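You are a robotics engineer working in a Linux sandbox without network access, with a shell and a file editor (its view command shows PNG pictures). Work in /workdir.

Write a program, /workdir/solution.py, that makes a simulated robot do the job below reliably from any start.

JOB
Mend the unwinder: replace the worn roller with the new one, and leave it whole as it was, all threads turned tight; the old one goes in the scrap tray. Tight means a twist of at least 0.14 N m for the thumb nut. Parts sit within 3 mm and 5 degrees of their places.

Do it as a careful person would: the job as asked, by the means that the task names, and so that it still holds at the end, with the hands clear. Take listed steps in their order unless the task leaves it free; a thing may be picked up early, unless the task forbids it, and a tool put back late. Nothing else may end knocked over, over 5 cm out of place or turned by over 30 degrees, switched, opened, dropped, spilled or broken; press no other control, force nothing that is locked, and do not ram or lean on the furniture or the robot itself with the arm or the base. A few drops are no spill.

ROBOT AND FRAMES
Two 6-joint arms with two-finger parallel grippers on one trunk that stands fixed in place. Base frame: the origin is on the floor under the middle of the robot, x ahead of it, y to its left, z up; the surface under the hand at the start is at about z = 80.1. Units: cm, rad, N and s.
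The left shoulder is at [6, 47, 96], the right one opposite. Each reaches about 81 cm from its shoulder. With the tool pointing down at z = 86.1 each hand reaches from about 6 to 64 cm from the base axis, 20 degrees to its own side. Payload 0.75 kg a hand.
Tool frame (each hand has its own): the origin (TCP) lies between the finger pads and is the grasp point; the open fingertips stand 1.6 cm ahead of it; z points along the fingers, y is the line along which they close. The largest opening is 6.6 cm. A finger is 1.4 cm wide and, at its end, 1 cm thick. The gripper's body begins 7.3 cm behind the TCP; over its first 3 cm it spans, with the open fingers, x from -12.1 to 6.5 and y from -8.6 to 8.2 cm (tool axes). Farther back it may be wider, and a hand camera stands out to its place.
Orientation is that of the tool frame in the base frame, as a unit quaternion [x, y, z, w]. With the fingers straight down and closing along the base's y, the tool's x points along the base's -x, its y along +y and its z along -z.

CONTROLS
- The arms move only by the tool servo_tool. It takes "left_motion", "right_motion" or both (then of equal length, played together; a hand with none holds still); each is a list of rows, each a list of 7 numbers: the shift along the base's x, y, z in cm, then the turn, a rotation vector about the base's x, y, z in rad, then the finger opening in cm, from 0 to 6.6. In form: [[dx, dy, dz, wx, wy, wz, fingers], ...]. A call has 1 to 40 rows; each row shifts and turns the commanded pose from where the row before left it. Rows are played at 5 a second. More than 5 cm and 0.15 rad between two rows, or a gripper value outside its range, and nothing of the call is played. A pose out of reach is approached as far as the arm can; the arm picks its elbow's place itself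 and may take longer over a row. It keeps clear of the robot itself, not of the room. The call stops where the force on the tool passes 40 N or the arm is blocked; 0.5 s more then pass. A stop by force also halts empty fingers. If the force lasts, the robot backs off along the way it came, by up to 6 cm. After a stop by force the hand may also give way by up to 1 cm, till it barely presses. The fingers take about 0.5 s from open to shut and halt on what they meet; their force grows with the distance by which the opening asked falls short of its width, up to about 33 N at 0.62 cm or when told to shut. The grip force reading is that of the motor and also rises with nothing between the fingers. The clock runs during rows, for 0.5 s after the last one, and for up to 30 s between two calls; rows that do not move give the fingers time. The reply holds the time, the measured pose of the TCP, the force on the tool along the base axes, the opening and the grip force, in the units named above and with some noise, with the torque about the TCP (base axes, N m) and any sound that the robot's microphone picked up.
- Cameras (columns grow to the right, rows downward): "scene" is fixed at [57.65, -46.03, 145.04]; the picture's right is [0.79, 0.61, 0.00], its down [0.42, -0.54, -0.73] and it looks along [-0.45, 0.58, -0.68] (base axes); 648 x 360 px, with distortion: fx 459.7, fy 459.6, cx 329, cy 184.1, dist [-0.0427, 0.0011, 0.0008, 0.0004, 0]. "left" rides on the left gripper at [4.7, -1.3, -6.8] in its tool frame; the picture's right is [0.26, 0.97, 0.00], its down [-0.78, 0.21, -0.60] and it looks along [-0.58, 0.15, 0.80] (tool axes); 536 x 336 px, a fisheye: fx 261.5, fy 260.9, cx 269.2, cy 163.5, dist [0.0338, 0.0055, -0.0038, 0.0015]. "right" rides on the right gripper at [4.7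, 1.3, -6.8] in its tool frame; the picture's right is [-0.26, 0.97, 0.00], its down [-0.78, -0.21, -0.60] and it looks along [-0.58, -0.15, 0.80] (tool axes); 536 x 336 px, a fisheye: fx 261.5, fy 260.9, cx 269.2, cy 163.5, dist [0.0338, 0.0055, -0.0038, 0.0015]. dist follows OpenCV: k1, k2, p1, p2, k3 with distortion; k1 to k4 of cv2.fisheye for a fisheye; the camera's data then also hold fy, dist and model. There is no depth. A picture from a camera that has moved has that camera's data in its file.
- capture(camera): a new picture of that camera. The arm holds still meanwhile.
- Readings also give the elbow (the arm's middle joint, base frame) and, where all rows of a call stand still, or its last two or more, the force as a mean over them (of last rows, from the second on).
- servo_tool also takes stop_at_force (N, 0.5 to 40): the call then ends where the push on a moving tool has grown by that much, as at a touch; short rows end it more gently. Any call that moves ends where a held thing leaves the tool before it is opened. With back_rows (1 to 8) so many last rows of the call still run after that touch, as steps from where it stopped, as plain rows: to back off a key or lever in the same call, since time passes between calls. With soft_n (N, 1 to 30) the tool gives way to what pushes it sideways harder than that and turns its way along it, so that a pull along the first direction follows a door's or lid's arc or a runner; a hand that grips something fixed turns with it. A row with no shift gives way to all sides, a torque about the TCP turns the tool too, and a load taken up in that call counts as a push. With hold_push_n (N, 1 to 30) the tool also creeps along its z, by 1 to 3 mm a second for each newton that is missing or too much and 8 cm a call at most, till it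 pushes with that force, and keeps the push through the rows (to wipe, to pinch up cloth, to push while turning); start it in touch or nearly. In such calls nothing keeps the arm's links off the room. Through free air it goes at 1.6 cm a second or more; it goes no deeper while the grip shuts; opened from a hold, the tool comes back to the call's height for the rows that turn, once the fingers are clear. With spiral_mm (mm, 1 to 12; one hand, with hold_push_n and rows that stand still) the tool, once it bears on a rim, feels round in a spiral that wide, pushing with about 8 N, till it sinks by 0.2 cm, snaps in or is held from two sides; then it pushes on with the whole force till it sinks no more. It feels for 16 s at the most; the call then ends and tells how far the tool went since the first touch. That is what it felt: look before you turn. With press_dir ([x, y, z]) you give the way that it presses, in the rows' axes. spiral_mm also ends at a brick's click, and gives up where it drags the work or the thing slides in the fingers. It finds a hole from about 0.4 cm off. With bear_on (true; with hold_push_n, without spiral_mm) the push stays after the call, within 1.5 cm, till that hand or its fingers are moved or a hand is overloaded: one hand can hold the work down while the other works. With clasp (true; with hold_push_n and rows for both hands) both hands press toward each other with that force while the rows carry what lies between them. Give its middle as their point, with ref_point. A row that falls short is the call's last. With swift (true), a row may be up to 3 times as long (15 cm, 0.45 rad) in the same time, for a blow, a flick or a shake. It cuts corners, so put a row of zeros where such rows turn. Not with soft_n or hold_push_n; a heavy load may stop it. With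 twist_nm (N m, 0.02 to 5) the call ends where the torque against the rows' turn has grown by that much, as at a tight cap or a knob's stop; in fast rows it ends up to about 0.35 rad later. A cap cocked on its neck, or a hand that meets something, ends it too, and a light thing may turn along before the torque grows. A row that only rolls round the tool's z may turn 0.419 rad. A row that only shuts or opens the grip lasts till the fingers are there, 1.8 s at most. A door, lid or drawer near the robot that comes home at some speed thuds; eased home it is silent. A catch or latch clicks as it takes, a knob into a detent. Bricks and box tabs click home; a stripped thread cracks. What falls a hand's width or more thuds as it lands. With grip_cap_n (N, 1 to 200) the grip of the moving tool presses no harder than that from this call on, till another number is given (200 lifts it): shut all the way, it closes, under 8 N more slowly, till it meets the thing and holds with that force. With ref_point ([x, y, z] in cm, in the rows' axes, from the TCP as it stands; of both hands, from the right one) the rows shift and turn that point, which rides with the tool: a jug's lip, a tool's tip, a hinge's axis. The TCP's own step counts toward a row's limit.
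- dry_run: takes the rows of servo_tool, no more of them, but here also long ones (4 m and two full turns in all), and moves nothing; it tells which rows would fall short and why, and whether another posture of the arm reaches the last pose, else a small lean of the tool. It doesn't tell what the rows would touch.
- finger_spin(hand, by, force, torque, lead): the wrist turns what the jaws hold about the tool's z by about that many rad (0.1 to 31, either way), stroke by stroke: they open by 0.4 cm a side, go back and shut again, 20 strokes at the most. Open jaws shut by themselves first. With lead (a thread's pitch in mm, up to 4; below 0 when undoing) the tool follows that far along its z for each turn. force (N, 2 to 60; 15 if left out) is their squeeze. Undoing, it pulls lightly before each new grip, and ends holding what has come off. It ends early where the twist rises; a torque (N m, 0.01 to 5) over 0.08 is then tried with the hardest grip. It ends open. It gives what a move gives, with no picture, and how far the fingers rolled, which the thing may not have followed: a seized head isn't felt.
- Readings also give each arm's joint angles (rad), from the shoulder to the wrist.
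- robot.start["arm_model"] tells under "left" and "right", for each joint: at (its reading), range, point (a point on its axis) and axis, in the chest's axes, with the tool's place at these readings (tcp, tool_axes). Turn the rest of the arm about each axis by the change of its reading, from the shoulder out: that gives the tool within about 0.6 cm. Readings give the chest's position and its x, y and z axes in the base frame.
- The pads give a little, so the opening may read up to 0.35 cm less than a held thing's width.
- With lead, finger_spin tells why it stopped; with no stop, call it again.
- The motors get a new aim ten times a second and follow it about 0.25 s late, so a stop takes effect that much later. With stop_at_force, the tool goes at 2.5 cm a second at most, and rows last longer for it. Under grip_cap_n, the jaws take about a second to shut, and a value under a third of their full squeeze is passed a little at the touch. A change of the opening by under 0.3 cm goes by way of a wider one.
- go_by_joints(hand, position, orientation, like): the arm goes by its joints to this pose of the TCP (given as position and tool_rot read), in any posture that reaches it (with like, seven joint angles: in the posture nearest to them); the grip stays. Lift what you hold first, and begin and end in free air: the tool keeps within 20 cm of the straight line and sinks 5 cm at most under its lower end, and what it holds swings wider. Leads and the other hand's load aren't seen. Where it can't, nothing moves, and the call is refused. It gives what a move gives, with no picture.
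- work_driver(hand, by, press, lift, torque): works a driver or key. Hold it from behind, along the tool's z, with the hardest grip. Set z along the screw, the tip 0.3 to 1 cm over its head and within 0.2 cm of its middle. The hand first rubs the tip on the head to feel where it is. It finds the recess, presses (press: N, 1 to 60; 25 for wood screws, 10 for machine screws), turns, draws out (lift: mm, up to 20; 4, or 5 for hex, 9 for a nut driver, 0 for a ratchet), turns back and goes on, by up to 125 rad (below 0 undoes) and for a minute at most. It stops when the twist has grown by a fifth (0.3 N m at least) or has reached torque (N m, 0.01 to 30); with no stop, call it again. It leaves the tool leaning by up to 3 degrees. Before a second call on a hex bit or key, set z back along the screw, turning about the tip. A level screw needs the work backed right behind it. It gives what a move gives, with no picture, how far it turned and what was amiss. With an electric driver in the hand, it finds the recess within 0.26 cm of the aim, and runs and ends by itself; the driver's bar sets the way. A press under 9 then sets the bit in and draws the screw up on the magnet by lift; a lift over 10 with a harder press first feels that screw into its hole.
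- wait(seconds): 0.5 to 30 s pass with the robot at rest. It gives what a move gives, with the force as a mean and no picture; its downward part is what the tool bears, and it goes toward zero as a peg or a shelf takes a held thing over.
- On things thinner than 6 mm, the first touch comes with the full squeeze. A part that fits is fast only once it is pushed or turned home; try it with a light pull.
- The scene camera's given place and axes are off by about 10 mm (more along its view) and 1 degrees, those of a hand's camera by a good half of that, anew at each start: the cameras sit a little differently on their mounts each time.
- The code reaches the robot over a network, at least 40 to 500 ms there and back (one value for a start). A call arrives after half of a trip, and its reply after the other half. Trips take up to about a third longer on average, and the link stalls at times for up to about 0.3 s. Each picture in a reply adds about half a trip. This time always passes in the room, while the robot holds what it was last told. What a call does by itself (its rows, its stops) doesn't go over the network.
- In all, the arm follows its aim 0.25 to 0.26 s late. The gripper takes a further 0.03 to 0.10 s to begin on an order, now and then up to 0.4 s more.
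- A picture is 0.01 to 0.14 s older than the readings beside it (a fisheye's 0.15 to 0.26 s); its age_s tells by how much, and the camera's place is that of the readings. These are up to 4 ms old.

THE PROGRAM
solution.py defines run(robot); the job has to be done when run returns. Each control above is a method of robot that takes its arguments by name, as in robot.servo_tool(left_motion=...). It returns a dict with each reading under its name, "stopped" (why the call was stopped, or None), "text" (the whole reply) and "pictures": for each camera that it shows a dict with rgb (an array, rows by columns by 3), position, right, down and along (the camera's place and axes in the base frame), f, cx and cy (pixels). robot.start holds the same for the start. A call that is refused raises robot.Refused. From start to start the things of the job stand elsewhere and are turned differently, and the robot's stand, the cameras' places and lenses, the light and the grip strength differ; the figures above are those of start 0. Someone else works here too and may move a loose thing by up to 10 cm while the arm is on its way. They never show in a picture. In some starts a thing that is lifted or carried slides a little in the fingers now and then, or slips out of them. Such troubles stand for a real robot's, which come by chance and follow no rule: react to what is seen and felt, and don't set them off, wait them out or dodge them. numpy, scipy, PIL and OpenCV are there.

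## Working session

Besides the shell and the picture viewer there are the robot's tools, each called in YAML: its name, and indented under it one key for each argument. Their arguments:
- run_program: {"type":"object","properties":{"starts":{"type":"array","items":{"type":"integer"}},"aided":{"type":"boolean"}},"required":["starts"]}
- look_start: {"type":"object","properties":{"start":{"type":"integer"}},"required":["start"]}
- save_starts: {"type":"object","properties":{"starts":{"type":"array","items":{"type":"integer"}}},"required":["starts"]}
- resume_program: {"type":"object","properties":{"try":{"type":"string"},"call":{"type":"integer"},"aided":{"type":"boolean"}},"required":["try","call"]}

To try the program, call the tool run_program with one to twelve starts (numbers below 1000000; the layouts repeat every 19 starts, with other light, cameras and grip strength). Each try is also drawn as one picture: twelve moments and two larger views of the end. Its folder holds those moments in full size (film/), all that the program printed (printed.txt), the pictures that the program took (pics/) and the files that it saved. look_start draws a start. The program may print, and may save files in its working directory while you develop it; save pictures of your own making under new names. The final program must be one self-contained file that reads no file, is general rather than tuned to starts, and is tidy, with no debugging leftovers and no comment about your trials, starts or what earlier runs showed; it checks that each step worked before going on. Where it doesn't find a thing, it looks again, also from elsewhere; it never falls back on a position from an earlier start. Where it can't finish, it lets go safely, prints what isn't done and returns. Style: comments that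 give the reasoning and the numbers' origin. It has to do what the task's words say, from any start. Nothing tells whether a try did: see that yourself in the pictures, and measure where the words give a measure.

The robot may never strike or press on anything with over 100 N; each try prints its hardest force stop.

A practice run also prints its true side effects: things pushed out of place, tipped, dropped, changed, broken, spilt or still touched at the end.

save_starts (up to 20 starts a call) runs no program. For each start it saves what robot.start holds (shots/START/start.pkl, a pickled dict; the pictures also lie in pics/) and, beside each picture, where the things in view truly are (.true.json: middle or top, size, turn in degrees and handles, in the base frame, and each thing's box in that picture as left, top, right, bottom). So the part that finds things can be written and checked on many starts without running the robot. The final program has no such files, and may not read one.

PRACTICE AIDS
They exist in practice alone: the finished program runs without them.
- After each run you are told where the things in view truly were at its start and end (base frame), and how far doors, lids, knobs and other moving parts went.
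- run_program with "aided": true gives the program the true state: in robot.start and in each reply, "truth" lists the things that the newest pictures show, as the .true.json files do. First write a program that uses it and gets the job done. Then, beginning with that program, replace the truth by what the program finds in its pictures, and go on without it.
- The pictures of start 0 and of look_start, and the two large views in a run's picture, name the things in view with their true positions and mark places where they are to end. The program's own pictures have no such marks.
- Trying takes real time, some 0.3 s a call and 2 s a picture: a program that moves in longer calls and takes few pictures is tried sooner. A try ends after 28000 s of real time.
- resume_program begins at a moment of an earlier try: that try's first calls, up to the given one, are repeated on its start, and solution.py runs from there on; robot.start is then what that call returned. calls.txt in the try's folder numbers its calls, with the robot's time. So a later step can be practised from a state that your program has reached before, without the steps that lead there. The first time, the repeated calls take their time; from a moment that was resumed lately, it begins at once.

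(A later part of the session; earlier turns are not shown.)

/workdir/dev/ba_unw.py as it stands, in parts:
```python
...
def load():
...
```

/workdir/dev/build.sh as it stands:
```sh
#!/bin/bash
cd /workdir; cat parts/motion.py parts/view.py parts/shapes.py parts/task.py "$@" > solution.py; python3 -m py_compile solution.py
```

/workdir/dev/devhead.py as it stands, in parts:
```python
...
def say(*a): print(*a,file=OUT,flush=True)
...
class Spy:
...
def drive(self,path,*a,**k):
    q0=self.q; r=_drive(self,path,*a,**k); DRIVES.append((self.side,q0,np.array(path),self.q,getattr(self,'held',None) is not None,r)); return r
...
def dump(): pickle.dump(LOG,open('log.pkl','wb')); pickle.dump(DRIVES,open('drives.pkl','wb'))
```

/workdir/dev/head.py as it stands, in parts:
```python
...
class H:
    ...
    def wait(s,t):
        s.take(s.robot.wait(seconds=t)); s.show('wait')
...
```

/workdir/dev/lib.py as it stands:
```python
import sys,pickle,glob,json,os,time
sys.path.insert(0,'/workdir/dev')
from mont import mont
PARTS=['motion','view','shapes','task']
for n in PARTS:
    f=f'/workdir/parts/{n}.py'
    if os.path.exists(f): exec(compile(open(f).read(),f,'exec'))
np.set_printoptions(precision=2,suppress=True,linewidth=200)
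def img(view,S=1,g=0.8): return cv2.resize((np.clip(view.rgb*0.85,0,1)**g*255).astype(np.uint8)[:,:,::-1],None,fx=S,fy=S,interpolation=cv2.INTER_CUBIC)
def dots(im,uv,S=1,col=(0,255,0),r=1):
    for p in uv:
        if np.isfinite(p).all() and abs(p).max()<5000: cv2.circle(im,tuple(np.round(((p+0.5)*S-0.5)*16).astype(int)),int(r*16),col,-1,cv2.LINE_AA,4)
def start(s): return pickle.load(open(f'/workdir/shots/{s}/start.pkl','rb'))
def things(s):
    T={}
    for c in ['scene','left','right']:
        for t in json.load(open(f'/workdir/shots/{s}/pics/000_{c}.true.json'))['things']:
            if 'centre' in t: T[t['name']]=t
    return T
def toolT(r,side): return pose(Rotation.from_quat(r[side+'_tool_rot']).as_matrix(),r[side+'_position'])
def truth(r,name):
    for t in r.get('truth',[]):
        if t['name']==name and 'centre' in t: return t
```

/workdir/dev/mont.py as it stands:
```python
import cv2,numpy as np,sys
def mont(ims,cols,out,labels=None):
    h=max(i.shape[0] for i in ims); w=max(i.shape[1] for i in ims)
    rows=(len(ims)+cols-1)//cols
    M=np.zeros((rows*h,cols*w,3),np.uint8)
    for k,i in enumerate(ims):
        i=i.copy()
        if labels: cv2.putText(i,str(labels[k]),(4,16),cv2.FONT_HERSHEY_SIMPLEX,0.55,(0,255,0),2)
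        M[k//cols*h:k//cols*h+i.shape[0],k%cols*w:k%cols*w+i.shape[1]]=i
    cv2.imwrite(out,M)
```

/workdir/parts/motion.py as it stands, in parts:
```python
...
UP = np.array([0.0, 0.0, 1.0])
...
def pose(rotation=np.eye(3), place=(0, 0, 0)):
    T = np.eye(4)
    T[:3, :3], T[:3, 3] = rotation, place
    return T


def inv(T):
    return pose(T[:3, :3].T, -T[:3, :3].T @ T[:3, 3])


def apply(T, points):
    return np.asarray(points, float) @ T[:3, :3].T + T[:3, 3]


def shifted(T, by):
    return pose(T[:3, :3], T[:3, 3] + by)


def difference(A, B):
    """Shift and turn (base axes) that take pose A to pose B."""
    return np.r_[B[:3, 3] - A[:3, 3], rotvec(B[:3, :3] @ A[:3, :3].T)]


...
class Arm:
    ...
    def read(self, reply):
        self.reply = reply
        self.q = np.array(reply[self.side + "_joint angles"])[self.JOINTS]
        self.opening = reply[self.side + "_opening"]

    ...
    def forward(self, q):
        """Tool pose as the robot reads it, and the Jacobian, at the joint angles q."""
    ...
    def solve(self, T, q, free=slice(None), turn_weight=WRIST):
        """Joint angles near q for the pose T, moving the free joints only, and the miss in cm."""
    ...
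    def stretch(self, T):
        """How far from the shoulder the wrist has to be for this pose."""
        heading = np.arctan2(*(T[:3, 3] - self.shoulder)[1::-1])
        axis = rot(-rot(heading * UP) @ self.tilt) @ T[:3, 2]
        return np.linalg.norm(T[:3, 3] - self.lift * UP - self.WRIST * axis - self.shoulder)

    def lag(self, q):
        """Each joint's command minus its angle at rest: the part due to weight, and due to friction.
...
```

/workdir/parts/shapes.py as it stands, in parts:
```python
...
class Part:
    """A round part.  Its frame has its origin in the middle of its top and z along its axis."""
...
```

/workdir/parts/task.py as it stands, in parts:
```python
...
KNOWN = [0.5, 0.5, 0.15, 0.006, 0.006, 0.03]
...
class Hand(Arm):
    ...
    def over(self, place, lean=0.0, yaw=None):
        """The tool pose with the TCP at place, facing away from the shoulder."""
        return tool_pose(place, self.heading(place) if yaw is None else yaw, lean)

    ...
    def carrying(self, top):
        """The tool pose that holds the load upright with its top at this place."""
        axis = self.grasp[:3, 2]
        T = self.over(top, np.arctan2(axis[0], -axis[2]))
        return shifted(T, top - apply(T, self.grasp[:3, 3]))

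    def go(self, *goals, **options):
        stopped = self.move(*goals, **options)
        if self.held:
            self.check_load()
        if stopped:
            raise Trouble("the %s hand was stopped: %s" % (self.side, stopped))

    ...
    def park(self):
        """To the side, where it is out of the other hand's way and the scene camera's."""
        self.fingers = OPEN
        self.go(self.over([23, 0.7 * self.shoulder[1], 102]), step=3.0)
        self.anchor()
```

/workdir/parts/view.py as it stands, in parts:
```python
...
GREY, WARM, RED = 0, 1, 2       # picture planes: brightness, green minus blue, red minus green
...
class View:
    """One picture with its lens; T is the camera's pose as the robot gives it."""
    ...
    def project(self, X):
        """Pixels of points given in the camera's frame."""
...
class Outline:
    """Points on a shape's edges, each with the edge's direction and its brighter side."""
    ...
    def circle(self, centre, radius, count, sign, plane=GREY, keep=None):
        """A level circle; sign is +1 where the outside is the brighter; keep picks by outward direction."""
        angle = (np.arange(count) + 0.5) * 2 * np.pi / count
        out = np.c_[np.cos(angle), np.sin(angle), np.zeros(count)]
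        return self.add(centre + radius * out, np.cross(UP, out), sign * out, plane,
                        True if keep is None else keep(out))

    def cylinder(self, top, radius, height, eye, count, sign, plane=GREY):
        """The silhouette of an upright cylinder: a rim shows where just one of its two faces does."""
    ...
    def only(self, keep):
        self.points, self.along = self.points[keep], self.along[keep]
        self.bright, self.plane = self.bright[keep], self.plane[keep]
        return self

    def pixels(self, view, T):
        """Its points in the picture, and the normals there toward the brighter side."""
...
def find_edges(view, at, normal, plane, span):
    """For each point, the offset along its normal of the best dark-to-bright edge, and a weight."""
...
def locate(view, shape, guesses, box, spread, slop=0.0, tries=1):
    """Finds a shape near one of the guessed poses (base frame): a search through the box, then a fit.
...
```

```bash
cd /workdir
sed -i 's/np.arctan2(axis\[0\], -axis\[2\])/np.arctan2(-axis[0], -axis[2])/' parts/task.py
cat > dev/exp2.py <<'E'
def run(robot):
    try: body(Spy(robot))
    except Exception: say(traceback.format_exc())
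    dump()
def aim(h,q):
    T=h.forward(q)[0]; like=np.insert(q,2,0.)
    t=STATE['t']
    h.read(h.robot.go_by_joints(hand=h.side,position=T[:3,3].tolist(),orientation=Rotation.from_matrix(T[:3,:3]).as_quat().tolist(),like=like.tolist()))
    h.command=T
    return STATE['t']-t
def body(robot):
    H=[Hand(robot,s) for s in ('left','right')]
    for h in H: h.park()
    h=H[1]; rng=np.random.default_rng(0)
    P=h.shoulder*[1,1,0]+[33,44,95]; G=h.over(P); h.go(G); say('stretch',h.stretch(G))
    say(h.reply['text'])
    for mode in 'abc':
        E=[]
        for i in range(20):
            if i%2: goal=shifted(G,rng.normal(size=3)*.15); g=h.solve(goal,h.q)[0]
            else: goal=shifted(h.T,rng.normal(size=3)*[.12,.12,0]); g=h.solve(goal,h.q,[3,4],2.0)[0]
            q0=h.q; sag,band=h.lag(g); lead=np.clip(2*(g-q0)/np.radians(.04),-1,1)
            if mode=='a':
                dt=aim(h,g+sag+lead*band); q1=h.q; dt+=aim(h,g+sag)
            elif mode=='b':
                dt=aim(h,g+sag+lead*band); h.read(robot.wait(seconds=.5)); q1=h.q; dt+=aim(h,h.q+sag)
            else:
                dt=aim(h,q0+sag); q1=h.q; h.lead=np.zeros(6); h.drive([g])
            e=difference(h.forward(g)[0],h.forward(h.q)[0]); E.append(e[:3])
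            say(mode,i,'dt',round(dt,1),'want',np.degrees(g-q0)[:5],'err1',np.degrees(q1-g)[:5],'err',np.degrees(h.q-g)[:5],'e',e[:3])
        say(mode,'mean',np.mean(E,0),'sd',np.std(E,0))
    say(h.reply['text'])
    aim(h,h.q+h.lag(h.q)[0]); say(h.reply['text'])
E
dev/build.sh dev/devhead.py dev/exp2.py
```

```text
(no output)
```

run_program:
  starts: [1]
  aided: true

```text
start 1: the program ran to its end; ended at 180 s after 146 calls; force stops 0; side effects: none; picture: runs/014_start1/film.png
truly, at the start (base frame, cm): new roller middle [34.3, -10.1, 82.0], turned -140.0 degrees; thumb nut middle [39.2, -3.3, 86.8], turned -90.0 degrees; worn roller middle [39.2, -3.3, 84.0], turned -90.0 degrees; scrap tray top [45.8, -13.1, 80.4], turned -173.0 degrees; unwinder middle [41.0, 1.5, 83.7], turned -90.0 degrees; scrap tray middle [45.8, -13.1, 81.2], turned -173.0 degrees; read button middle [58.2, -0.2, 81.4], slid to -0.0 (shut 0.0, open 0.4); reagent reservoir middle [62.0, -13.5, 81.5], turned -94.0 degrees; wash bottle middle [73.5, -17.4, 90.5], turned 110.0 degrees; well plate lid middle [62.0, 33.8, 81.7], turned -93.0 degrees; six-well plate middle [62.0, 33.8, 81.0], turned -93.0 degrees
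truly, at the end (base frame, cm): new roller middle [34.3, -10.1, 82.0], turned -140.0 degrees; thumb nut middle [39.2, -3.3, 86.8], turned -90.0 degrees; worn roller middle [39.2, -3.3, 84.0], turned -90.0 degrees; scrap tray top [45.8, -13.1, 80.4], turned -173.0 degrees; unwinder middle [41.0, 1.5, 83.7], turned -90.0 degrees; scrap tray middle [45.8, -13.1, 81.2], turned -173.0 degrees; read button middle [58.2, -0.2, 81.4], slid to -0.0 (shut 0.0, open 0.4); reagent reservoir middle [62.0, -13.5, 81.5], turned -94.0 degrees; wash bottle middle [73.5, -17.4, 90.5], turned 110.0 degrees; shaker power switch middle [77.4, 1.8, 86.1], turned to 0.0 degrees (shut 0.0, open 60.0); shaker speed dial middle [77.4, -9.6, 86.1], turned to 0.0 degrees (shut 0.0, open 300.0); well plate lid middle [62.0, 33.8, 81.7], turned -93.0 degrees; lab beaker middle [79.5, 11.5, 84.7], turned -90.0 degrees; six-well plate middle [62.0, 33.8, 81.0], turned -93.0 degrees
truly, parts that move: read button slides from 0 (shut) to 4 (open) mm: -0 at the start, -0 to -0 on the way, -0 at the end; shaker power switch turns from 0 (shut) to 60 (open) degrees: 0 at the start, 0 to 0 on the way, 0 at the end; shaker speed dial turns from 0 (shut) to 300 (open) degrees: 0 at the start, 0 to 0 on the way, 0 at the end
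```

```bash
cd /workdir; sed 's/  */ /g' runs/014_start1/out.txt | cut -c1-260
```

```text
stretch 58.19261207404253
t: 18.1
left_position: [22.99, 32.98, 103.07]
left_tool_rot: [0.337, 0.941, -0.011, 0.003]
left_contact_force: [0.4, -2.2, -0.3]
left_torque: [0.05, -0.03, 0.05]
left_opening: 6.61
left_grasp_force: 0.0
left_joint angles: [0.674, -0.466, 0.0, 2.117, 0.019, 1.477, -0.017]
left_elbow: [-0.21, 51.87, 125.76]
right_position: [38.93, -3.06, 94.8]
right_tool_rot: [-0.447, 0.894, -0.001, -0.002]
right_contact_force: [5.2, 7.3, 1.0]
right_torque: [-0.18, 0.07, -0.05]
right_opening: 6.57
right_grasp_force: 0.1
right_joint angles: [0.929, 0.764, 0.0, 0.766, 0.0, 1.618, 0.002]
right_elbow: [20.87, -26.97, 113.67]
right joints allow a turn about the tool's z of: [2.967, -2.967]
chest position: [0.0, -0.0, 95.99]
chest axes: [[1.0, 0.0, 0.0], [0.0, 1.0, 0.0], [0.0, 0.0, 1.0]]
a 0 dt 1.9 want [ 0. 0. 0. -0.06 0.01] err1 [ 0. 0. 0.11 0.06 -0.12] err [ 0. 0. 0.11 0.06 -0.12] e [-0.01 0.02 -0.06]
a 1 dt 2.0 want [-0.15 -0.23 -0.21 -0. 0.12] err1 [ 0.03 0.17 -0.3 0. 0.28] err [ 0.03 -0.06 -0.3 0.12 0.11] e [-0.02 0.09 0.22]
a 2 dt 1.9 want [ 0. 0. 0. -0.16 -0.52] err1 [ 0. 0. 0. -0.24 0.01] err [ 0. 0. 0.11 -0.24 -0.22] e [ 0.09 -0.02 -0.06]
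a 3 dt 1.9 want [ 0.13 -0.41 1.14 0.28 0.16] err1 [-0.02 -0.39 0.76 0. -0.21] err [ 0.04 -0.45 0.64 0.12 -0.56] e [-0.07 0.04 0.1 ]
a 4 dt 1.9 want [0. 0. 0. 0.59 0.53] err1 [ 0. 0. -0.29 0.1 0.1 ] err [ 0. 0.06 -0.29 0.1 0.1 ] e [0.01 0.07 0.1 ]
a 5 dt 2.0 want [-0.1 0.58 -0.6 -0.81 -0.02] err1 [ 0.1 0.1 -0.09 -0.11 -0.21] err [ 0.04 0.22 -0.09 -0.11 0.02] e [ 0.01 0.02 -0.16]
a 6 dt 1.9 want [ 0. 0. 0. 0.1 -0.37] err1 [ 0. 0. -0.11 -0.1 0.14] err [ 0. 0. -0.11 0.19 0.14] e [-0.06 0.03 0.06]
a 7 dt 2.0 want [-0.32 0.4 -1.13 -0.18 0.92] err1 [-0.03 -0.17 0.56 0.12 -0.41] err [-0.03 -0.12 -0.36 0.12 0.23] e [0.01 0.04 0.3 ]
a 8 dt 1.9 want [ 0. 0. 0. -0.23 -0.21] err1 [ 0. -0.06 0.11 0.11 -0.3 ] err [ 0. 0. 0. 0.11 -0.13] e [-0. 0.06 0. ]
a 9 dt 1.9 want [ 0.33 -0.52 1.56 -0. -0.45] err1 [ 0.01 0.23 -0.47 0. 0.05] err [0.07 0.12 0.04 0. 0.05] e [-0.07 0.01 -0.13]
a 10 dt 1.9 want [0. 0. 0. 0.23 0.26] err1 [ 0. 0. 0. 0.05 -0.03] err [ 0. 0. -0.11 0.05 0.08] e [-0.01 0.02 0.06]
a 11 dt 2.0 want [-0.19 0.63 -1.33 -0.29 0.27] err1 [ 0.02 0. 0.13 0.17 -0.1 ] err [-0.1 -0.11 0.24 0. -0.27] e [ 0.09 -0.04 -0.02]
a 12 dt 1.9 want [0. 0. 0. 0.15 0.17] err1 [ 0. 0. 0. -0.15 -0.11] err [ 0. 0. 0. -0.15 -0.11] e [ 0.07 -0. -0. ]
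a 13 dt 2.0 want [-0.16 -0.17 -0.05 -0. 0.3 ] err1 [-0.01 0.17 -0.47 0. 0.33] err [-0.01 0.17 -0.35 0. 0.21] e [0.03 0.02 0.02]
a 14 dt 1.9 want [ 0. 0. 0. -0.2 -0.49] err1 [ 0. -0.11 0.11 -0.08 -0.2 ] err [ 0. -0.11 0.11 -0.08 -0.2 ] e [0.04 0.01 0.05]
a 15 dt 1.9 want [ 0.49 0.54 -0.99 0.28 1.11] err1 [-0.04 -0.2 0.48 -0.11 -0.53] err [-0.04 0.09 0.08 -0.11 0.1 ] e [ 0.02 -0.09 -0.13]
a 16 dt 2.1 want [ 0. 0. 0. -0.22 -0.73] err1 [ 0. 0. 0. -0.06 0.1 ] err [ 0. -0.11 0. -0.18 0.04] e [ 0.04 -0.05 0.11]
a 17 dt 2.0 want [ 0.01 -0.92 2.04 0.51 -0.58] err1 [-0.01 0.01 -0.27 0.12 0.06] err [-0.01 0.01 -0.04 0.12 0.06] e [-0.03 0.01 0.01]
a 18 dt 1.9 want [0. 0. 0. 0.43 0.15] err1 [ 0. 0. 0. -0.15 0.25] err [ 0. 0. -0.11 -0.15 0.36] e [-0.01 -0.1 0.06]
a 19 dt 2.0 want [-0.34 0.07 0.39 -0.4 -0.89] err1 [ 0.05 -0.07 0.41 0. -0.31] err [ 0.05 0.05 -0.28 0. 0.38] e [-0.07 -0. 0.1 ]
a mean [0. 0.01 0.03] sd [0.05 0.05 0.11]
b 0 dt 1.8 want [ 0. 0. 0. -0.12 0.41] err1 [ 0. -0.11 0. 0.01 -0.12] err [ 0. 0. -0.4 0.01 0.28] e [0.02 0.03 0.21]
b 1 dt 2.0 want [ 0.24 0.22 0.08 0.11 -0.73] err1 [ 0.05 0.01 0.61 0.17 -0.48] err [ 0.05 0.01 0.61 0.29 -0.59] e [-0.11 0.09 -0.33]
b 2 dt 2.0 want [ 0. 0. 0. -0.16 -0.68] err1 [ 0. 0. 0.11 0.05 -0.12] err [ 0. 0. 0.4 0.05 -0.41] e [-0.01 0.02 -0.21]
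b 3 dt 1.8 want [ 0.14 -0.63 -0.14 -0.17 1.43] err1 [-0.03 -0.17 -0.37 -0.17 0.29] err [ 0.09 -0.17 -0.37 -0.17 0.29] e [-0.01 0.03 0.36]
b 4 dt 2.0 want [ 0. 0. 0. -0.4 -0.03] err1 [ 0. 0. -0.06 0.06 0.15] err [ 0. 0. -0.06 0.06 0.03] e [-0.01 0.02 0.03]
b 5 dt 2.1 want [-0.27 0.15 0.39 0.51 -0.23] err1 [-0.02 0.13 0.3 0.17 -0.29] err [-0.02 0.25 0.01 0.17 0.12] e [-0.06 -0.01 -0.24]
b 6 dt 1.8 want [ 0. 0. 0. 0.4 -0.56] err1 [0. 0. 0. 0.12 0.16] err [ 0. 0. -0.11 0.12 0.27] e [-0.07 -0.02 0.06]
b 7 dt 1.9 want [-0.04 0.04 0.16 -0.69 -0.17] err1 [ 0.04 -0.15 0.76 0. -0.52] err [ 0.04 -0.04 0.64 0. -0.34] e [-0.09 -0.05 -0.3 ]
b 8 dt 1.9 want [0. 0. 0. 0.48 0.09] err1 [ 0. 0. -0.11 -0.08 0.31] err [ 0. 0. -0.23 -0.08 0.54] e [-0.05 -0.11 0.12]
b 9 dt 2.0 want [-0.32 0.55 -2.16 -0.4 0.94] err1 [-0.03 0.02 0.1 -0.11 -0.08] err [-0.09 0.02 0.1 -0.11 -0.08] e [ 0.1 -0.08 -0.07]
b 10 dt 1.8 want [ 0. 0. 0. 0.4 -0.37] err1 [ 0. 0. 0. 0.23 -0.03] err [ 0. 0. 0.29 0.23 -0.32] e [-0.05 0.06 -0.15]
b 11 dt 2.0 want [ 0.43 -0.26 0.25 -0.52 0.38] err1 [ 0.02 -0.26 0.27 -0.17 0.02] err [ 0.02 -0.26 0.33 -0.17 0.13] e [-0.06 -0.14 0.08]
b 12 dt 1.9 want [ 0. 0. 0. -0.16 0.13] err1 [ 0. 0. 0. 0.16 -0.01] err [ 0. 0. -0.06 0.16 0.16] e [-0.07 0. 0.03]
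b 13 dt 2.0 want [ 0.08 0.15 -0.07 0.17 -0.52] err1 [ 0.03 -0.15 0.12 -0.17 -0.68] err [ 0.03 -0.04 -0.16 -0.11 -0.4 ] e [0.12 0.15 0.12]
b 14 dt 1.8 want [ 0. 0. 0. -0.17 0.33] err1 [0. 0. 0. 0. 0.07] err [ 0. 0. -0.11 0. 0.19] e [-0.02 -0.02 0.06]
b 15 dt 1.9 want [-0.16 -0.44 1.25 0.28 -0.62] err1 [ 0.05 0.04 -0.34 -0.11 0.1 ] err [ 0.05 0.04 -0.11 -0.11 -0.3 ] e [0.08 0.11 0.02]
b 16 dt 2.0 want [0. 0. 0. 0.69 0.35] err1 [ 0. 0. 0.4 -0.06 -0.12] err [ 0. -0.11 0.69 -0.06 -0.41] e [-0.03 -0.08 -0.25]
b 17 dt 2.0 want [-0.16 0.76 -1.72 -0.52 0.81] err1 [-0.01 0.15 -0. 0.12 -0. ] err [-0.01 0.04 -0. 0.12 -0.12] e [ 0. 0.05 -0.04]
b 18 dt 1.9 want [ 0. 0. 0. -0.34 0.06] err1 [ 0. 0. 0.52 0.06 -0.29] err [ 0. -0.06 0.63 0.06 -0.58] e [-0.02 0.01 -0.27]
b 19 dt 2.0 want [ 0.02 0.64 -2.05 0.17 1.43] err1 [-0.02 -0.36 0.85 -0.11 -0.52] err [-0.02 -0.36 0.62 0. -0.4 ] e [-0.02 -0.05 0.02]
b mean [-0.02 0. -0.04] sd [0.06 0.07 0.18]
c 0 dt 0.9 want [ 0. 0. 0. -0.04 -0.39] err1 [ 0. 0.11 -0.06 0.04 0.45] err [ 0. -0.11 -0.06 -0.13 -0.01] e [ 0.05 -0.01 0.14]
c 1 dt 0.9 want [ 0.2 -0.67 2.1 0.17 -0.71] err1 [-0.2 0.67 -2.1 -0.17 0.71] err [-0.03 -0.3 0.48 0.12 -0.44] e [-0.01 0.01 0.03]
c 2 dt 0.9 want [0. 0. 0. 0.44 0.22] err1 [ 0. 0. 0. -0.44 -0.22] err [ 0. 0. -0.29 -0.15 0.41] e [ 0.01 -0.07 0.15]
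c 3 dt 0.9 want [-0.11 0.07 -0.07 -0.4 -0.09] err1 [ 0.11 -0.07 0.07 0.4 0.09] err [-0.06 -0.01 0.48 -0.11 -0.31] e [ 0.05 -0.1 -0.24]
c 4 dt 1.0 want [ 0. 0. 0. 0.17 -0.43] err1 [ 0. 0. 0.17 -0.17 0.2 ] err [ 0. 0. -0.4 0.06 0.03] e [0.06 0.11 0.21]
c 5 dt 1.0 want [ 0.03 1.74 -3.5 -0.12 2.41] err1 [-0.03 -1.74 3.38 0.12 -2.3 ] err [ 0.14 -0.13 -0.23 -0.11 0.28] e [-0.09 0.04 0.25]
c 6 dt 1.0 want [0. 0. 0. 0.9 0.15] err1 [ 0. 0. -0.17 -0.9 0.08] err [ 0. 0. 0.11 -0.27 -0.26] e [ 0.11 -0.01 -0.06]
c 7 dt 1.0 want [-0.16 -0.54 1.59 -0.52 -0.96] err1 [ 0.16 0.54 -1.7 0.52 1.07] err [-0.01 -0.31 0.48 0. -0.42] e [ 0.01 -0.01 0.05]
c 8 dt 1.0 want [ 0. 0. 0. -0.16 0.03] err1 [ 0. 0. -0.06 0.16 -0.03] err [ 0. 0. 0.11 -0.13 0.08] e [-0. -0.08 -0.06]
c 9 dt 0.9 want [-0.03 -0.33 0.39 0.28 -0.04] err1 [ 0.03 0.33 -0.28 -0.28 0.04] err [ 0.03 -0.07 0.12 0. -0.19] e [-0.01 0.04 0. ]
c 10 dt 1.0 want [0. 0. 0. 0.1 0.04] err1 [ 0. 0. -0.11 -0.1 0.19] err [ 0. -0.11 0. -0.1 0.08] e [ 0.01 -0.04 0.11]
c 11 dt 0.9 want [ 0.09 0.33 0.34 -0. -0.54] err1 [-0.09 -0.33 -0.34 0. 0.71] err [ 0.02 -0.04 0.46 0. -0.15] e [-0.07 -0.07 -0.2 ]
c 12 dt 0.9 want [ 0. 0. 0. -0.1 -0.03] err1 [ 0. 0. -0.11 0.1 0.03] err [ 0. -0.11 0.52 0.1 -0.48] e [-0.03 0.02 -0.16]
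c 13 dt 0.9 want [ 0.27 -0.18 -0.69 -0. 0.73] err1 [-0.27 0.18 0.69 0. -0.73] err [-0.09 0.01 0.06 0. -0.15] e [ 0.09 -0.03 -0.04]
c 14 dt 0.9 want [0. 0. 0. 0.1 0.17] err1 [ 0. 0. -0.11 -0.1 0.17] err [ 0. 0. 0.23 -0.1 -0.17] e [ 0.02 -0.03 -0.12]
c 15 dt 0.9 want [-0.24 0.51 -0.91 -0. 0.25] err1 [ 0.24 -0.51 0.91 0. -0.25] err [ 0.07 0.29 0.39 0. -0.25] e [-0.08 -0. -0.48]
c 16 dt 0.9 want [ 0. 0. 0. -0.26 -0.59] err1 [ 0. 0. -0.11 0.26 0.82] err [ 0. -0.11 0.57 -0.14 -0.39] e [ 0.01 -0.07 -0.19]
c 17 dt 0.9 want [-0. 0.26 -2.29 0.4 2.11] err1 [ 0. -0.26 2.4 -0.4 -2.28] err [ 0. 0.66 -0.81 0.12 0.47] e [ 0.01 0.09 -0.21]
c 18 dt 0.9 want [ 0. 0. 0. -0.2 -0.08] err1 [0. 0. 0. 0.2 0.03] err [ 0. 0. 0. -0.09 0.03] e [ 0.02 -0.03 0. ]
c 19 dt 0.9 want [-0.39 -1.56 2.64 0.17 -1.34] err1 [ 0.39 1.45 -2.64 -0.17 1.22] err [ 0.05 -0.44 0.69 0.12 -0.5 ] e [-0.1 0.02 0.07]
c mean [ 0. -0.01 -0.04] sd [0.06 0.05 0.17]
t: 178.7
left_position: [22.99, 32.96, 103.09]
left_tool_rot: [0.337, 0.941, -0.012, 0.005]
left_contact_force: [-1.2, 0.3, -0.6]
left_torque: [-0.01, 0.02, -0.02]
left_opening: 6.61
left_grasp_force: 0.0
left_joint angles: [0.672, -0.468, 0.0, 2.119, 0.021, 1.475, -0.017]
left_elbow: [-0.21, 51.87, 125.76]
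right_position: [39.07, -3.26, 95.07]
right_tool_rot: [-0.446, 0.895, 0.002, 0.002]
right_contact_force: [-4.5, -5.4, -2.3]
right_torque: [0.15, -0.16, 0.01]
right_opening: 6.57
right_grasp_force: 0.1
right_joint angles: [0.923, 0.747, 0.0, 0.789, 0.002, 1.602, -0.003]
right_elbow: [20.82, -27.19, 114.02]
right joints allow a turn about the tool's z of: [2.967, -2.967]
chest position: [0.0, -0.0, 95.99]
chest axes: [[1.0, 0.0, 0.0], [0.0, 1.0, 0.0], [0.0, 0.0, 1.0]]
t: 179.6
left_position: [22.99, 32.96, 103.09]
left_tool_rot: [0.337, 0.941, -0.012, 0.005]
left_contact_force: [0.2, 0.0, -0.2]
left_torque: [-0.01, -0.01, -0.04]
left_opening: 6.61
left_grasp_force: 0.0
left_joint angles: [0.672, -0.468, 0.0, 2.119, 0.021, 1.475, -0.017]
left_elbow: [-0.21, 51.87, 125.76]
right_position: [39.08, -3.27, 95.08]
right_tool_rot: [-0.446, 0.895, 0.002, 0.002]
right_contact_force: [-3.1, -3.2, -3.2]
right_torque: [0.23, -0.26, -0.02]
right_opening: 6.57
right_grasp_force: 0.0
right_joint angles: [0.923, 0.747, 0.0, 0.789, 0.002, 1.602, -0.003]
right_elbow: [20.82, -27.19, 114.02]
chest position: [0.0, -0.0, 95.99]
chest axes: [[1.0, 0.0, 0.0], [0.0, 1.0, 0.0], [0.0, 0.0, 1.0]]
```

```bash
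cd /workdir; export OMP_NUM_THREADS=1
cat > /tmp/a.py <<'E'
exec(open('/workdir/dev/lib.py').read())
def lean(D,z,lim=58.5):
    for t in np.arange(0,1.2,.01):
        if np.hypot(D-20*np.sin(t),z+20*np.cos(t)-96)<=lim: return t
    return 9
for s in range(19):
    T=things(s); S=np.array(T['thumb nut']['centre'][:2]); N=np.array(T['new roller']['centre'][:2]); tr=np.array(T['scrap tray']['centre'][:2])
    out=f"{s:2d} S{S} N{(N-S).round(1)} T{(tr-S).round(1)} yaw{T['scrap tray']['yaw']:5.0f}"
    for side,sh in (('L',[6,47]),('R',[6,-47])):
        d=[np.linalg.norm(p-sh) for p in (S,N,tr)]
        out+=f" | {side} S{d[0]:.0f} {lean(d[0],88.2):.2f}/{lean(d[0],92):.2f} N{d[1]:.0f} {lean(d[1],86):.2f} T{d[2]:.0f} {lean(d[2],87):.2f}"
    print(out)
E
python3 /tmp/a.py | sed 's/  */ /g'
```

```text
 0 S[29.2 -3.3] N[12.8 9.9] T[ -1.9 -11. ] yaw 93 | L S55 0.00/0.00 N54 0.00 T65 0.37 | R S49 0.00/0.00 N65 0.35 T39 0.00
 1 S[39.2 -3.3] N[-4.9 -6.8] T[ 6.6 -9.8] yaw -173 | L S60 0.16/0.20 N64 0.31 T72 0.77 | R S55 0.00/0.00 N47 0.00 T52 0.00
 2 S[44.2 -3.3] N[ -5.9 -10.4] T[ 2.5 -13.5] yaw 78 | L S63 0.30/0.34 N69 0.57 T76 1.04 | R S58 0.05/0.09 N46 0.00 T51 0.00
 3 S[39.2 -3.3] N[ -0.4 -12.6] T[ 8.8 -10.7] yaw -90 | L S60 0.16/0.20 N71 0.69 T74 0.90 | R S55 0.00/0.00 N45 0.00 T53 0.00
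 4 S[39.2 6.7] N[-5. -6.9] T[ 4.6 -14.1] yaw -86 | L S52 0.00/0.00 N55 0.00 T66 0.44 | R S63 0.30/0.34 N55 0.00 T55 0.00
 5 S[39.2 6.7] N[-1.1 -9.9] T[ 8.8 -10.7] yaw -90 | L S52 0.00/0.00 N60 0.10 T66 0.43 | R S63 0.30/0.34 N54 0.00 T60 0.14
 6 S[34.2 1.7] N[ -2.4 -14.3] T[ 8.8 -10.7] yaw -90 | L S53 0.00/0.00 N65 0.37 T67 0.49 | R S56 0.00/0.01 N43 0.00 T53 0.00
 7 S[34.2 -8.3] N[-0.1 -7.9] T[ 8.8 -10.7] yaw -90 | L S62 0.24/0.29 N69 0.59 T76 1.04 | R S48 0.00/0.00 N42 0.00 T46 0.00
 8 S[39.2 11.7] N[-1.7 -6.4] T[ 8.8 -10.7] yaw -90 | L S48 0.00/0.00 N52 0.00 T62 0.24 | R S67 0.51/0.55 N61 0.17 T64 0.32
 9 S[29.2 1.7] N[ -4.1 -12.9] T[ 8.8 -10.7] yaw -90 | L S51 0.00/0.00 N61 0.18 T64 0.35 | R S54 0.00/0.00 N41 0.00 T50 0.00
10 S[34.2 1.7] N[ -3.2 -10.6] T[ 6.7 -9.8] yaw -19 | L S53 0.00/0.00 N61 0.18 T65 0.39 | R S56 0.00/0.01 N46 0.00 T52 0.00
11 S[29.2 1.7] N[-6.1 -8. ] T[ 4.5 -11.2] yaw 71 | L S51 0.00/0.00 N56 0.00 T63 0.27 | R S54 0.00/0.00 N44 0.00 T47 0.00
12 S[44.2 6.7] N[13.6 4.5] T[ 0.7 -12.8] yaw -47 | L S56 0.00/0.00 N63 0.27 T66 0.42 | R S66 0.43/0.48 N78 9.00 T56 0.00
13 S[29.2 1.7] N[ -4.4 -11.8] T[ 8.8 -10.7] yaw -90 | L S51 0.00/0.00 N60 0.13 T64 0.35 | R S54 0.00/0.00 N41 0.00 T50 0.00
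14 S[39.2 11.7] N[ -3.8 -11.5] T[ 8.8 -10.7] yaw -90 | L S48 0.00/0.00 N55 0.00 T62 0.24 | R S67 0.51/0.55 N56 0.00 T64 0.32
15 S[34.2 -3.3] N[ 0.4 -14.1] T[ 8.8 -10.7] yaw -90 | L S58 0.03/0.07 N70 0.66 T71 0.72 | R S52 0.00/0.00 N41 0.00 T50 0.00
16 S[44.2 -3.3] N[ -4.5 -12. ] T[ 8.8 -10.7] yaw -90 | L S63 0.30/0.34 N71 0.69 T77 1.19 | R S58 0.05/0.09 N46 0.00 T57 0.00
17 S[39.2 1.7] N[-3.4 -6.7] T[ 8.8 -10.7] yaw -90 | L S56 0.00/0.00 N60 0.12 T70 0.64 | R S59 0.09/0.14 N51 0.00 T57 0.00
18 S[44.2 6.7] N[ -0.9 -11.9] T[ 8.8 -10.7] yaw -90 | L S56 0.00/0.00 N64 0.33 T69 0.61 | R S66 0.43/0.48 N56 0.00 T64 0.31
```

```bash
cd /workdir; export OMP_NUM_THREADS=1; cat > /tmp/a.py <<'E'
exec(open('/workdir/dev/lib.py').read())
ims=[]
nut=Part('nut',1.37,1.4,1.1,1,GREY)
for run,idx in (('013_start1',[37,38,13]),('013_start9',[10,13,14])):
    L=pickle.load(open(f'runs/{run}/log.pkl','rb'))
    for i in idx:
        e=L[i]; v=View(e['pic']); im=img(v,6,.55)
        c=v.project(apply(e['mount'],[0,0,1.1]))*6
        im=im[int(c[1])-340:int(c[1])+300,int(c[0])-320:int(c[0])+320].copy()
        ims.append(im)
mont(ims,3,'view/a.png')
E
python3 /tmp/a.py
```

```text
(no output)
```

View /workdir/view/a.png

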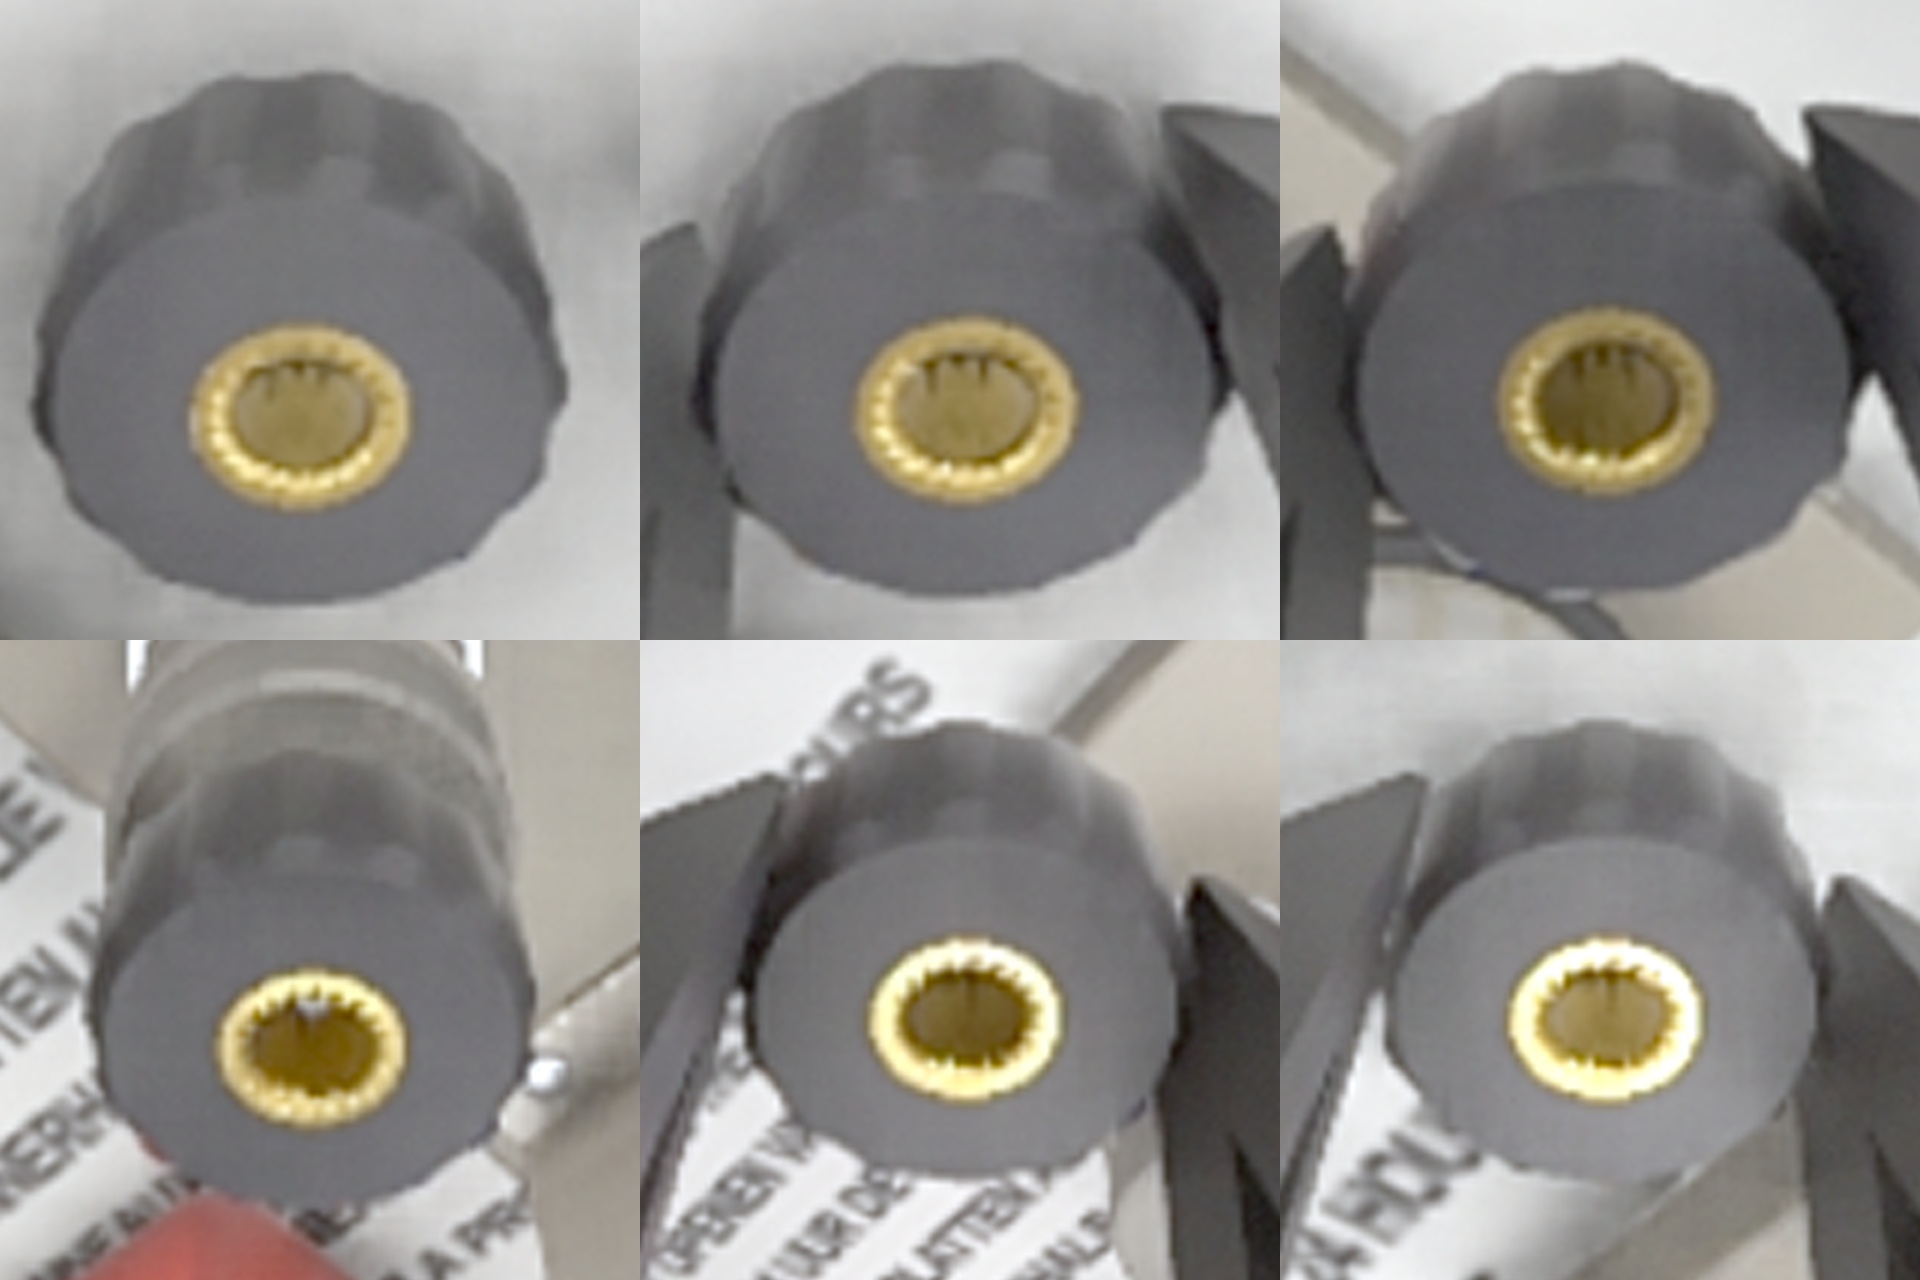

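```bash
cd /workdir; export OMP_NUM_THREADS=1; cat > /tmp/a.py <<'E'
exec(open('/workdir/dev/lib.py').read())
from scipy.optimize import least_squares
def tr(e,n): return [t for t in e['truth'] if t['name']==n and 'centre' in t][0]
def parts(eye,p):
    r1,z1,r2,z2,rb,rs=p
    A=Outline().circle(-z1*UP,r1,48,1,GREY,lambda out:(out@eye<r1))
    B=Outline().circle(-z2*UP,r2,48,1,GREY,lambda out:(out@eye>r2))
    C=Outline().circle(np.zeros(3),rb,24,-1,WARM)
    return A,B,C
p0=[1.37,0,1.37,1.4,.554,1.37]
for run in ('013_start1','013_start9'):
    L=pickle.load(open(f'runs/{run}/log.pkl','rb'))
    for i in range(1,12):
        e=L[i]; v=View(e['pic']); v.hidden=e['hidden'] if not e['held'] else v.hidden; v.T=e['T']@inv(e['mount'])
        U=locate(v,unwinder_outline,[e['unw']],(.6,.6,0),KNOWN).T
        z=tr(e,'thumb nut')['centre'][2]-80+.7
        T=inv(v.T)@U@pose(place=z*UP); sc=v.focal[0]/np.linalg.norm(T[:3,3])
        out=[]
        for o in parts(inv(T)[:3,3],p0):
            at,n=o.pixels(v,T); off,w=find_edges(v,at,n,o.plane,4)
            ok=w>.6
            # offset = a + shift
            M=np.c_[np.ones(len(at)),n][ok]
            if o.plane[0]==WARM: out.append(np.linalg.lstsq(M,off[ok]/sc,rcond=None)[0]*10)
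            else: out.append(np.array([np.median(off[ok])/sc*10 if ok.any() else np.nan,ok.sum()]))
        print(run[-6:],i,round(z,2),round(sc,1),'top rim',out[0],'foot rim',out[1],'brass(in,du,dv)',out[2])
E
python3 /tmp/a.py
```

```text
start1 1 7.5 21.9 top rim [-0.13 29.  ] foot rim [-0.21 19.  ] brass(in,du,dv) [ 0.2  -0.1   0.62]
start1 2 7.5 27.3 top rim [-0.45 29.  ] foot rim [ 0.27 19.  ] brass(in,du,dv) [0.21 0.05 0.22]
start1 3 7.5 32.2 top rim [-0.51 28.  ] foot rim [ 0.36 18.  ] brass(in,du,dv) [0.25 0.06 0.07]
start1 4 7.5 31.4 top rim [-0.45 26.  ] foot rim [ 0.52 19.  ] brass(in,du,dv) [0.19 0.08 0.19]
start1 5 7.7 30.9 top rim [-0.51 28.  ] foot rim [ 0.76 17.  ] brass(in,du,dv) [0.22 0.27 0.22]
start1 6 7.8 32.0 top rim [-0.28 28.  ] foot rim [ 1.03 18.  ] brass(in,du,dv) [0.21 0.22 0.32]
start1 7 8.0 33.5 top rim [-0.3 22. ] foot rim [ 0.8 19. ] brass(in,du,dv) [0.2  0.09 0.14]
start1 8 8.1 33.4 top rim [-0.54 22.  ] foot rim [-0.76 14.  ] brass(in,du,dv) [0.27 0.42 0.02]
start1 9 8.1 33.8 top rim [-0.33 23.  ] foot rim [-1.22 18.  ] brass(in,du,dv) [ 0.24 -0.08 -0.08]
start1 10 8.1 32.8 top rim [-0.41 23.  ] foot rim [-1.23 16.  ] brass(in,du,dv) [ 0.24 -0.14 -0.04]
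start1 11 8.1 32.8 top rim [-0.47 20.  ] foot rim [ 0.7 13. ] brass(in,du,dv) [0.26 0.11 0.08]
start9 1 7.5 20.1 top rim [-0.77 28.  ] foot rim [ 0.71 20.  ] brass(in,du,dv) [ 0.02 -0.66 -0.44]
start9 2 7.5 24.5 top rim [-0.78 28.  ] foot rim [ 0.7 20. ] brass(in,du,dv) [-0.1  -0.02 -0.36]
start9 3 7.5 27.9 top rim [-0.51 28.  ] foot rim [ 0.86 20.  ] brass(in,du,dv) [ 0.02 -0.04 -0.33]
start9 4 7.5 27.7 top rim [-0.49 28.  ] foot rim [ 0.78 20.  ] brass(in,du,dv) [-0.03  0.03  0.03]
start9 5 7.7 27.7 top rim [-0.56 28.  ] foot rim [ 0.82 20.  ] brass(in,du,dv) [ 0.01  0.03 -0.14]
start9 6 7.8 28.0 top rim [-0.34 28.  ] foot rim [ 1.13 18.  ] brass(in,du,dv) [0.01 0.02 0.27]
start9 7 8.0 28.8 top rim [-0.64 22.  ] foot rim [-0.83 15.  ] brass(in,du,dv) [0.02 0.05 0.06]
start9 8 8.1 28.5 top rim [-0.76 24.  ] foot rim [-0.63 19.  ] brass(in,du,dv) [ 0.05  0.02 -0.05]
start9 9 8.1 30.1 top rim [-0.78 24.  ] foot rim [-1.09 10.  ] brass(in,du,dv) [ 0.09 -0.18  0.05]
start9 10 8.1 27.9 top rim [-0.58 26.  ] foot rim [-0.7 20. ] brass(in,du,dv) [ 0.02 -0.22  0.02]
start9 11 8.1 27.9 top rim [-0.59 23.  ] foot rim [-0.71 19.  ] brass(in,du,dv) [-0.04  0.19 -0.05]
```

```bash
cd /workdir; export OMP_NUM_THREADS=1; cat > /tmp/a.py <<'E'
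exec(open('/workdir/dev/lib.py').read())
L=pickle.load(open(f'runs/013_start1/log.pkl','rb'))
for i in (17,18,32,33,34,43,44,47):
    e=L[i]; v=View(e['pic']); v.T=e['T']@inv(e['mount'])
    v.hidden=e['hidden'] if not e['held'] else v.hidden
    U=locate(v,unwinder_outline,[e['unw']],(.6,.6,0),KNOWN).T
    T=inv(v.T)@U@pose(place=6*UP); sc=v.focal[0]/np.linalg.norm(T[:3,3]); eye=inv(T)[:3,3]
    pl,sg=(WARM,-1) if i>30 else (GREY,1)
    A=Outline().circle(0*UP,1.5,48,sg,pl,lambda out:(out@eye<1.5))
    S=Outline().cylinder(0*UP,1.5,4,eye,36,sg,pl); S.only(np.abs(S.along[:,2])>.5)
    B=Outline().circle(-4*UP,1.5,48,sg,pl,lambda out:(out@eye>1.5))
    C=Outline().circle(0*UP,.93,36,-sg,pl)
    out=[]
    for o in (A,S,B,C):
        at,n=o.pixels(v,T); off,w=find_edges(v,at,n,o.plane,4); ok=w>.5
        out.append((round(float(np.median(off[ok])/sc*10),2) if ok.any() else None,int(ok.sum()),len(ok)))
    print(i,out,np.linalg.lstsq(np.c_[np.ones(len(at)),n][ok],off[ok]/sc*10,rcond=None)[0])
ims=[]
for i in (17,19,20,22,25,27,28,29,31,32,34,21):
    e=L[i]; v=View(e['pic']); im=img(v,2)
    c=v.project(apply(e['mount'],[0,0,1.6]))*2
    ims.append(im[max(int(c[1])-300,0):int(c[1])+180,int(c[0])-240:int(c[0])+240].copy())
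mont(ims,4,'view/a.png',(17,19,20,22,25,27,28,29,31,32,34,21))
E
python3 /tmp/a.py
```

```text
17 [(-0.03, 11, 30), (-0.33, 14, 18), (-0.65, 18, 18), (0.32, 36, 36)] [ 0.38 -0.02  0.47]
18 [(-0.28, 22, 30), (-0.16, 17, 18), (-0.41, 18, 18), (0.42, 35, 36)] [0.39 0.09 0.5 ]
32 [(0.8, 28, 29), (0.14, 17, 18), (0.8, 19, 19), (-0.08, 32, 36)] [-0.05 -0.06  0.15]
33 [(0.53, 28, 29), (0.26, 18, 18), (0.79, 19, 19), (-0.29, 32, 36)] [-0.2   0.41  0.62]
34 [(0.35, 30, 30), (0.5, 18, 18), (1.04, 18, 18), (-0.29, 36, 36)] [-0.27  0.51  0.71]
43 [(0.46, 30, 30), (0.4, 18, 18), (0.85, 18, 18), (-0.25, 36, 36)] [-0.26  0.3   0.51]
44 [(0.69, 30, 30), (0.31, 18, 18), (0.8, 18, 18), (-0.2, 36, 36)] [-0.11  0.48  0.65]
47 [(0.56, 30, 30), (0.32, 18, 18), (0.76, 18, 18), (-0.24, 36, 36)] [-0.22  0.25  0.55]
```

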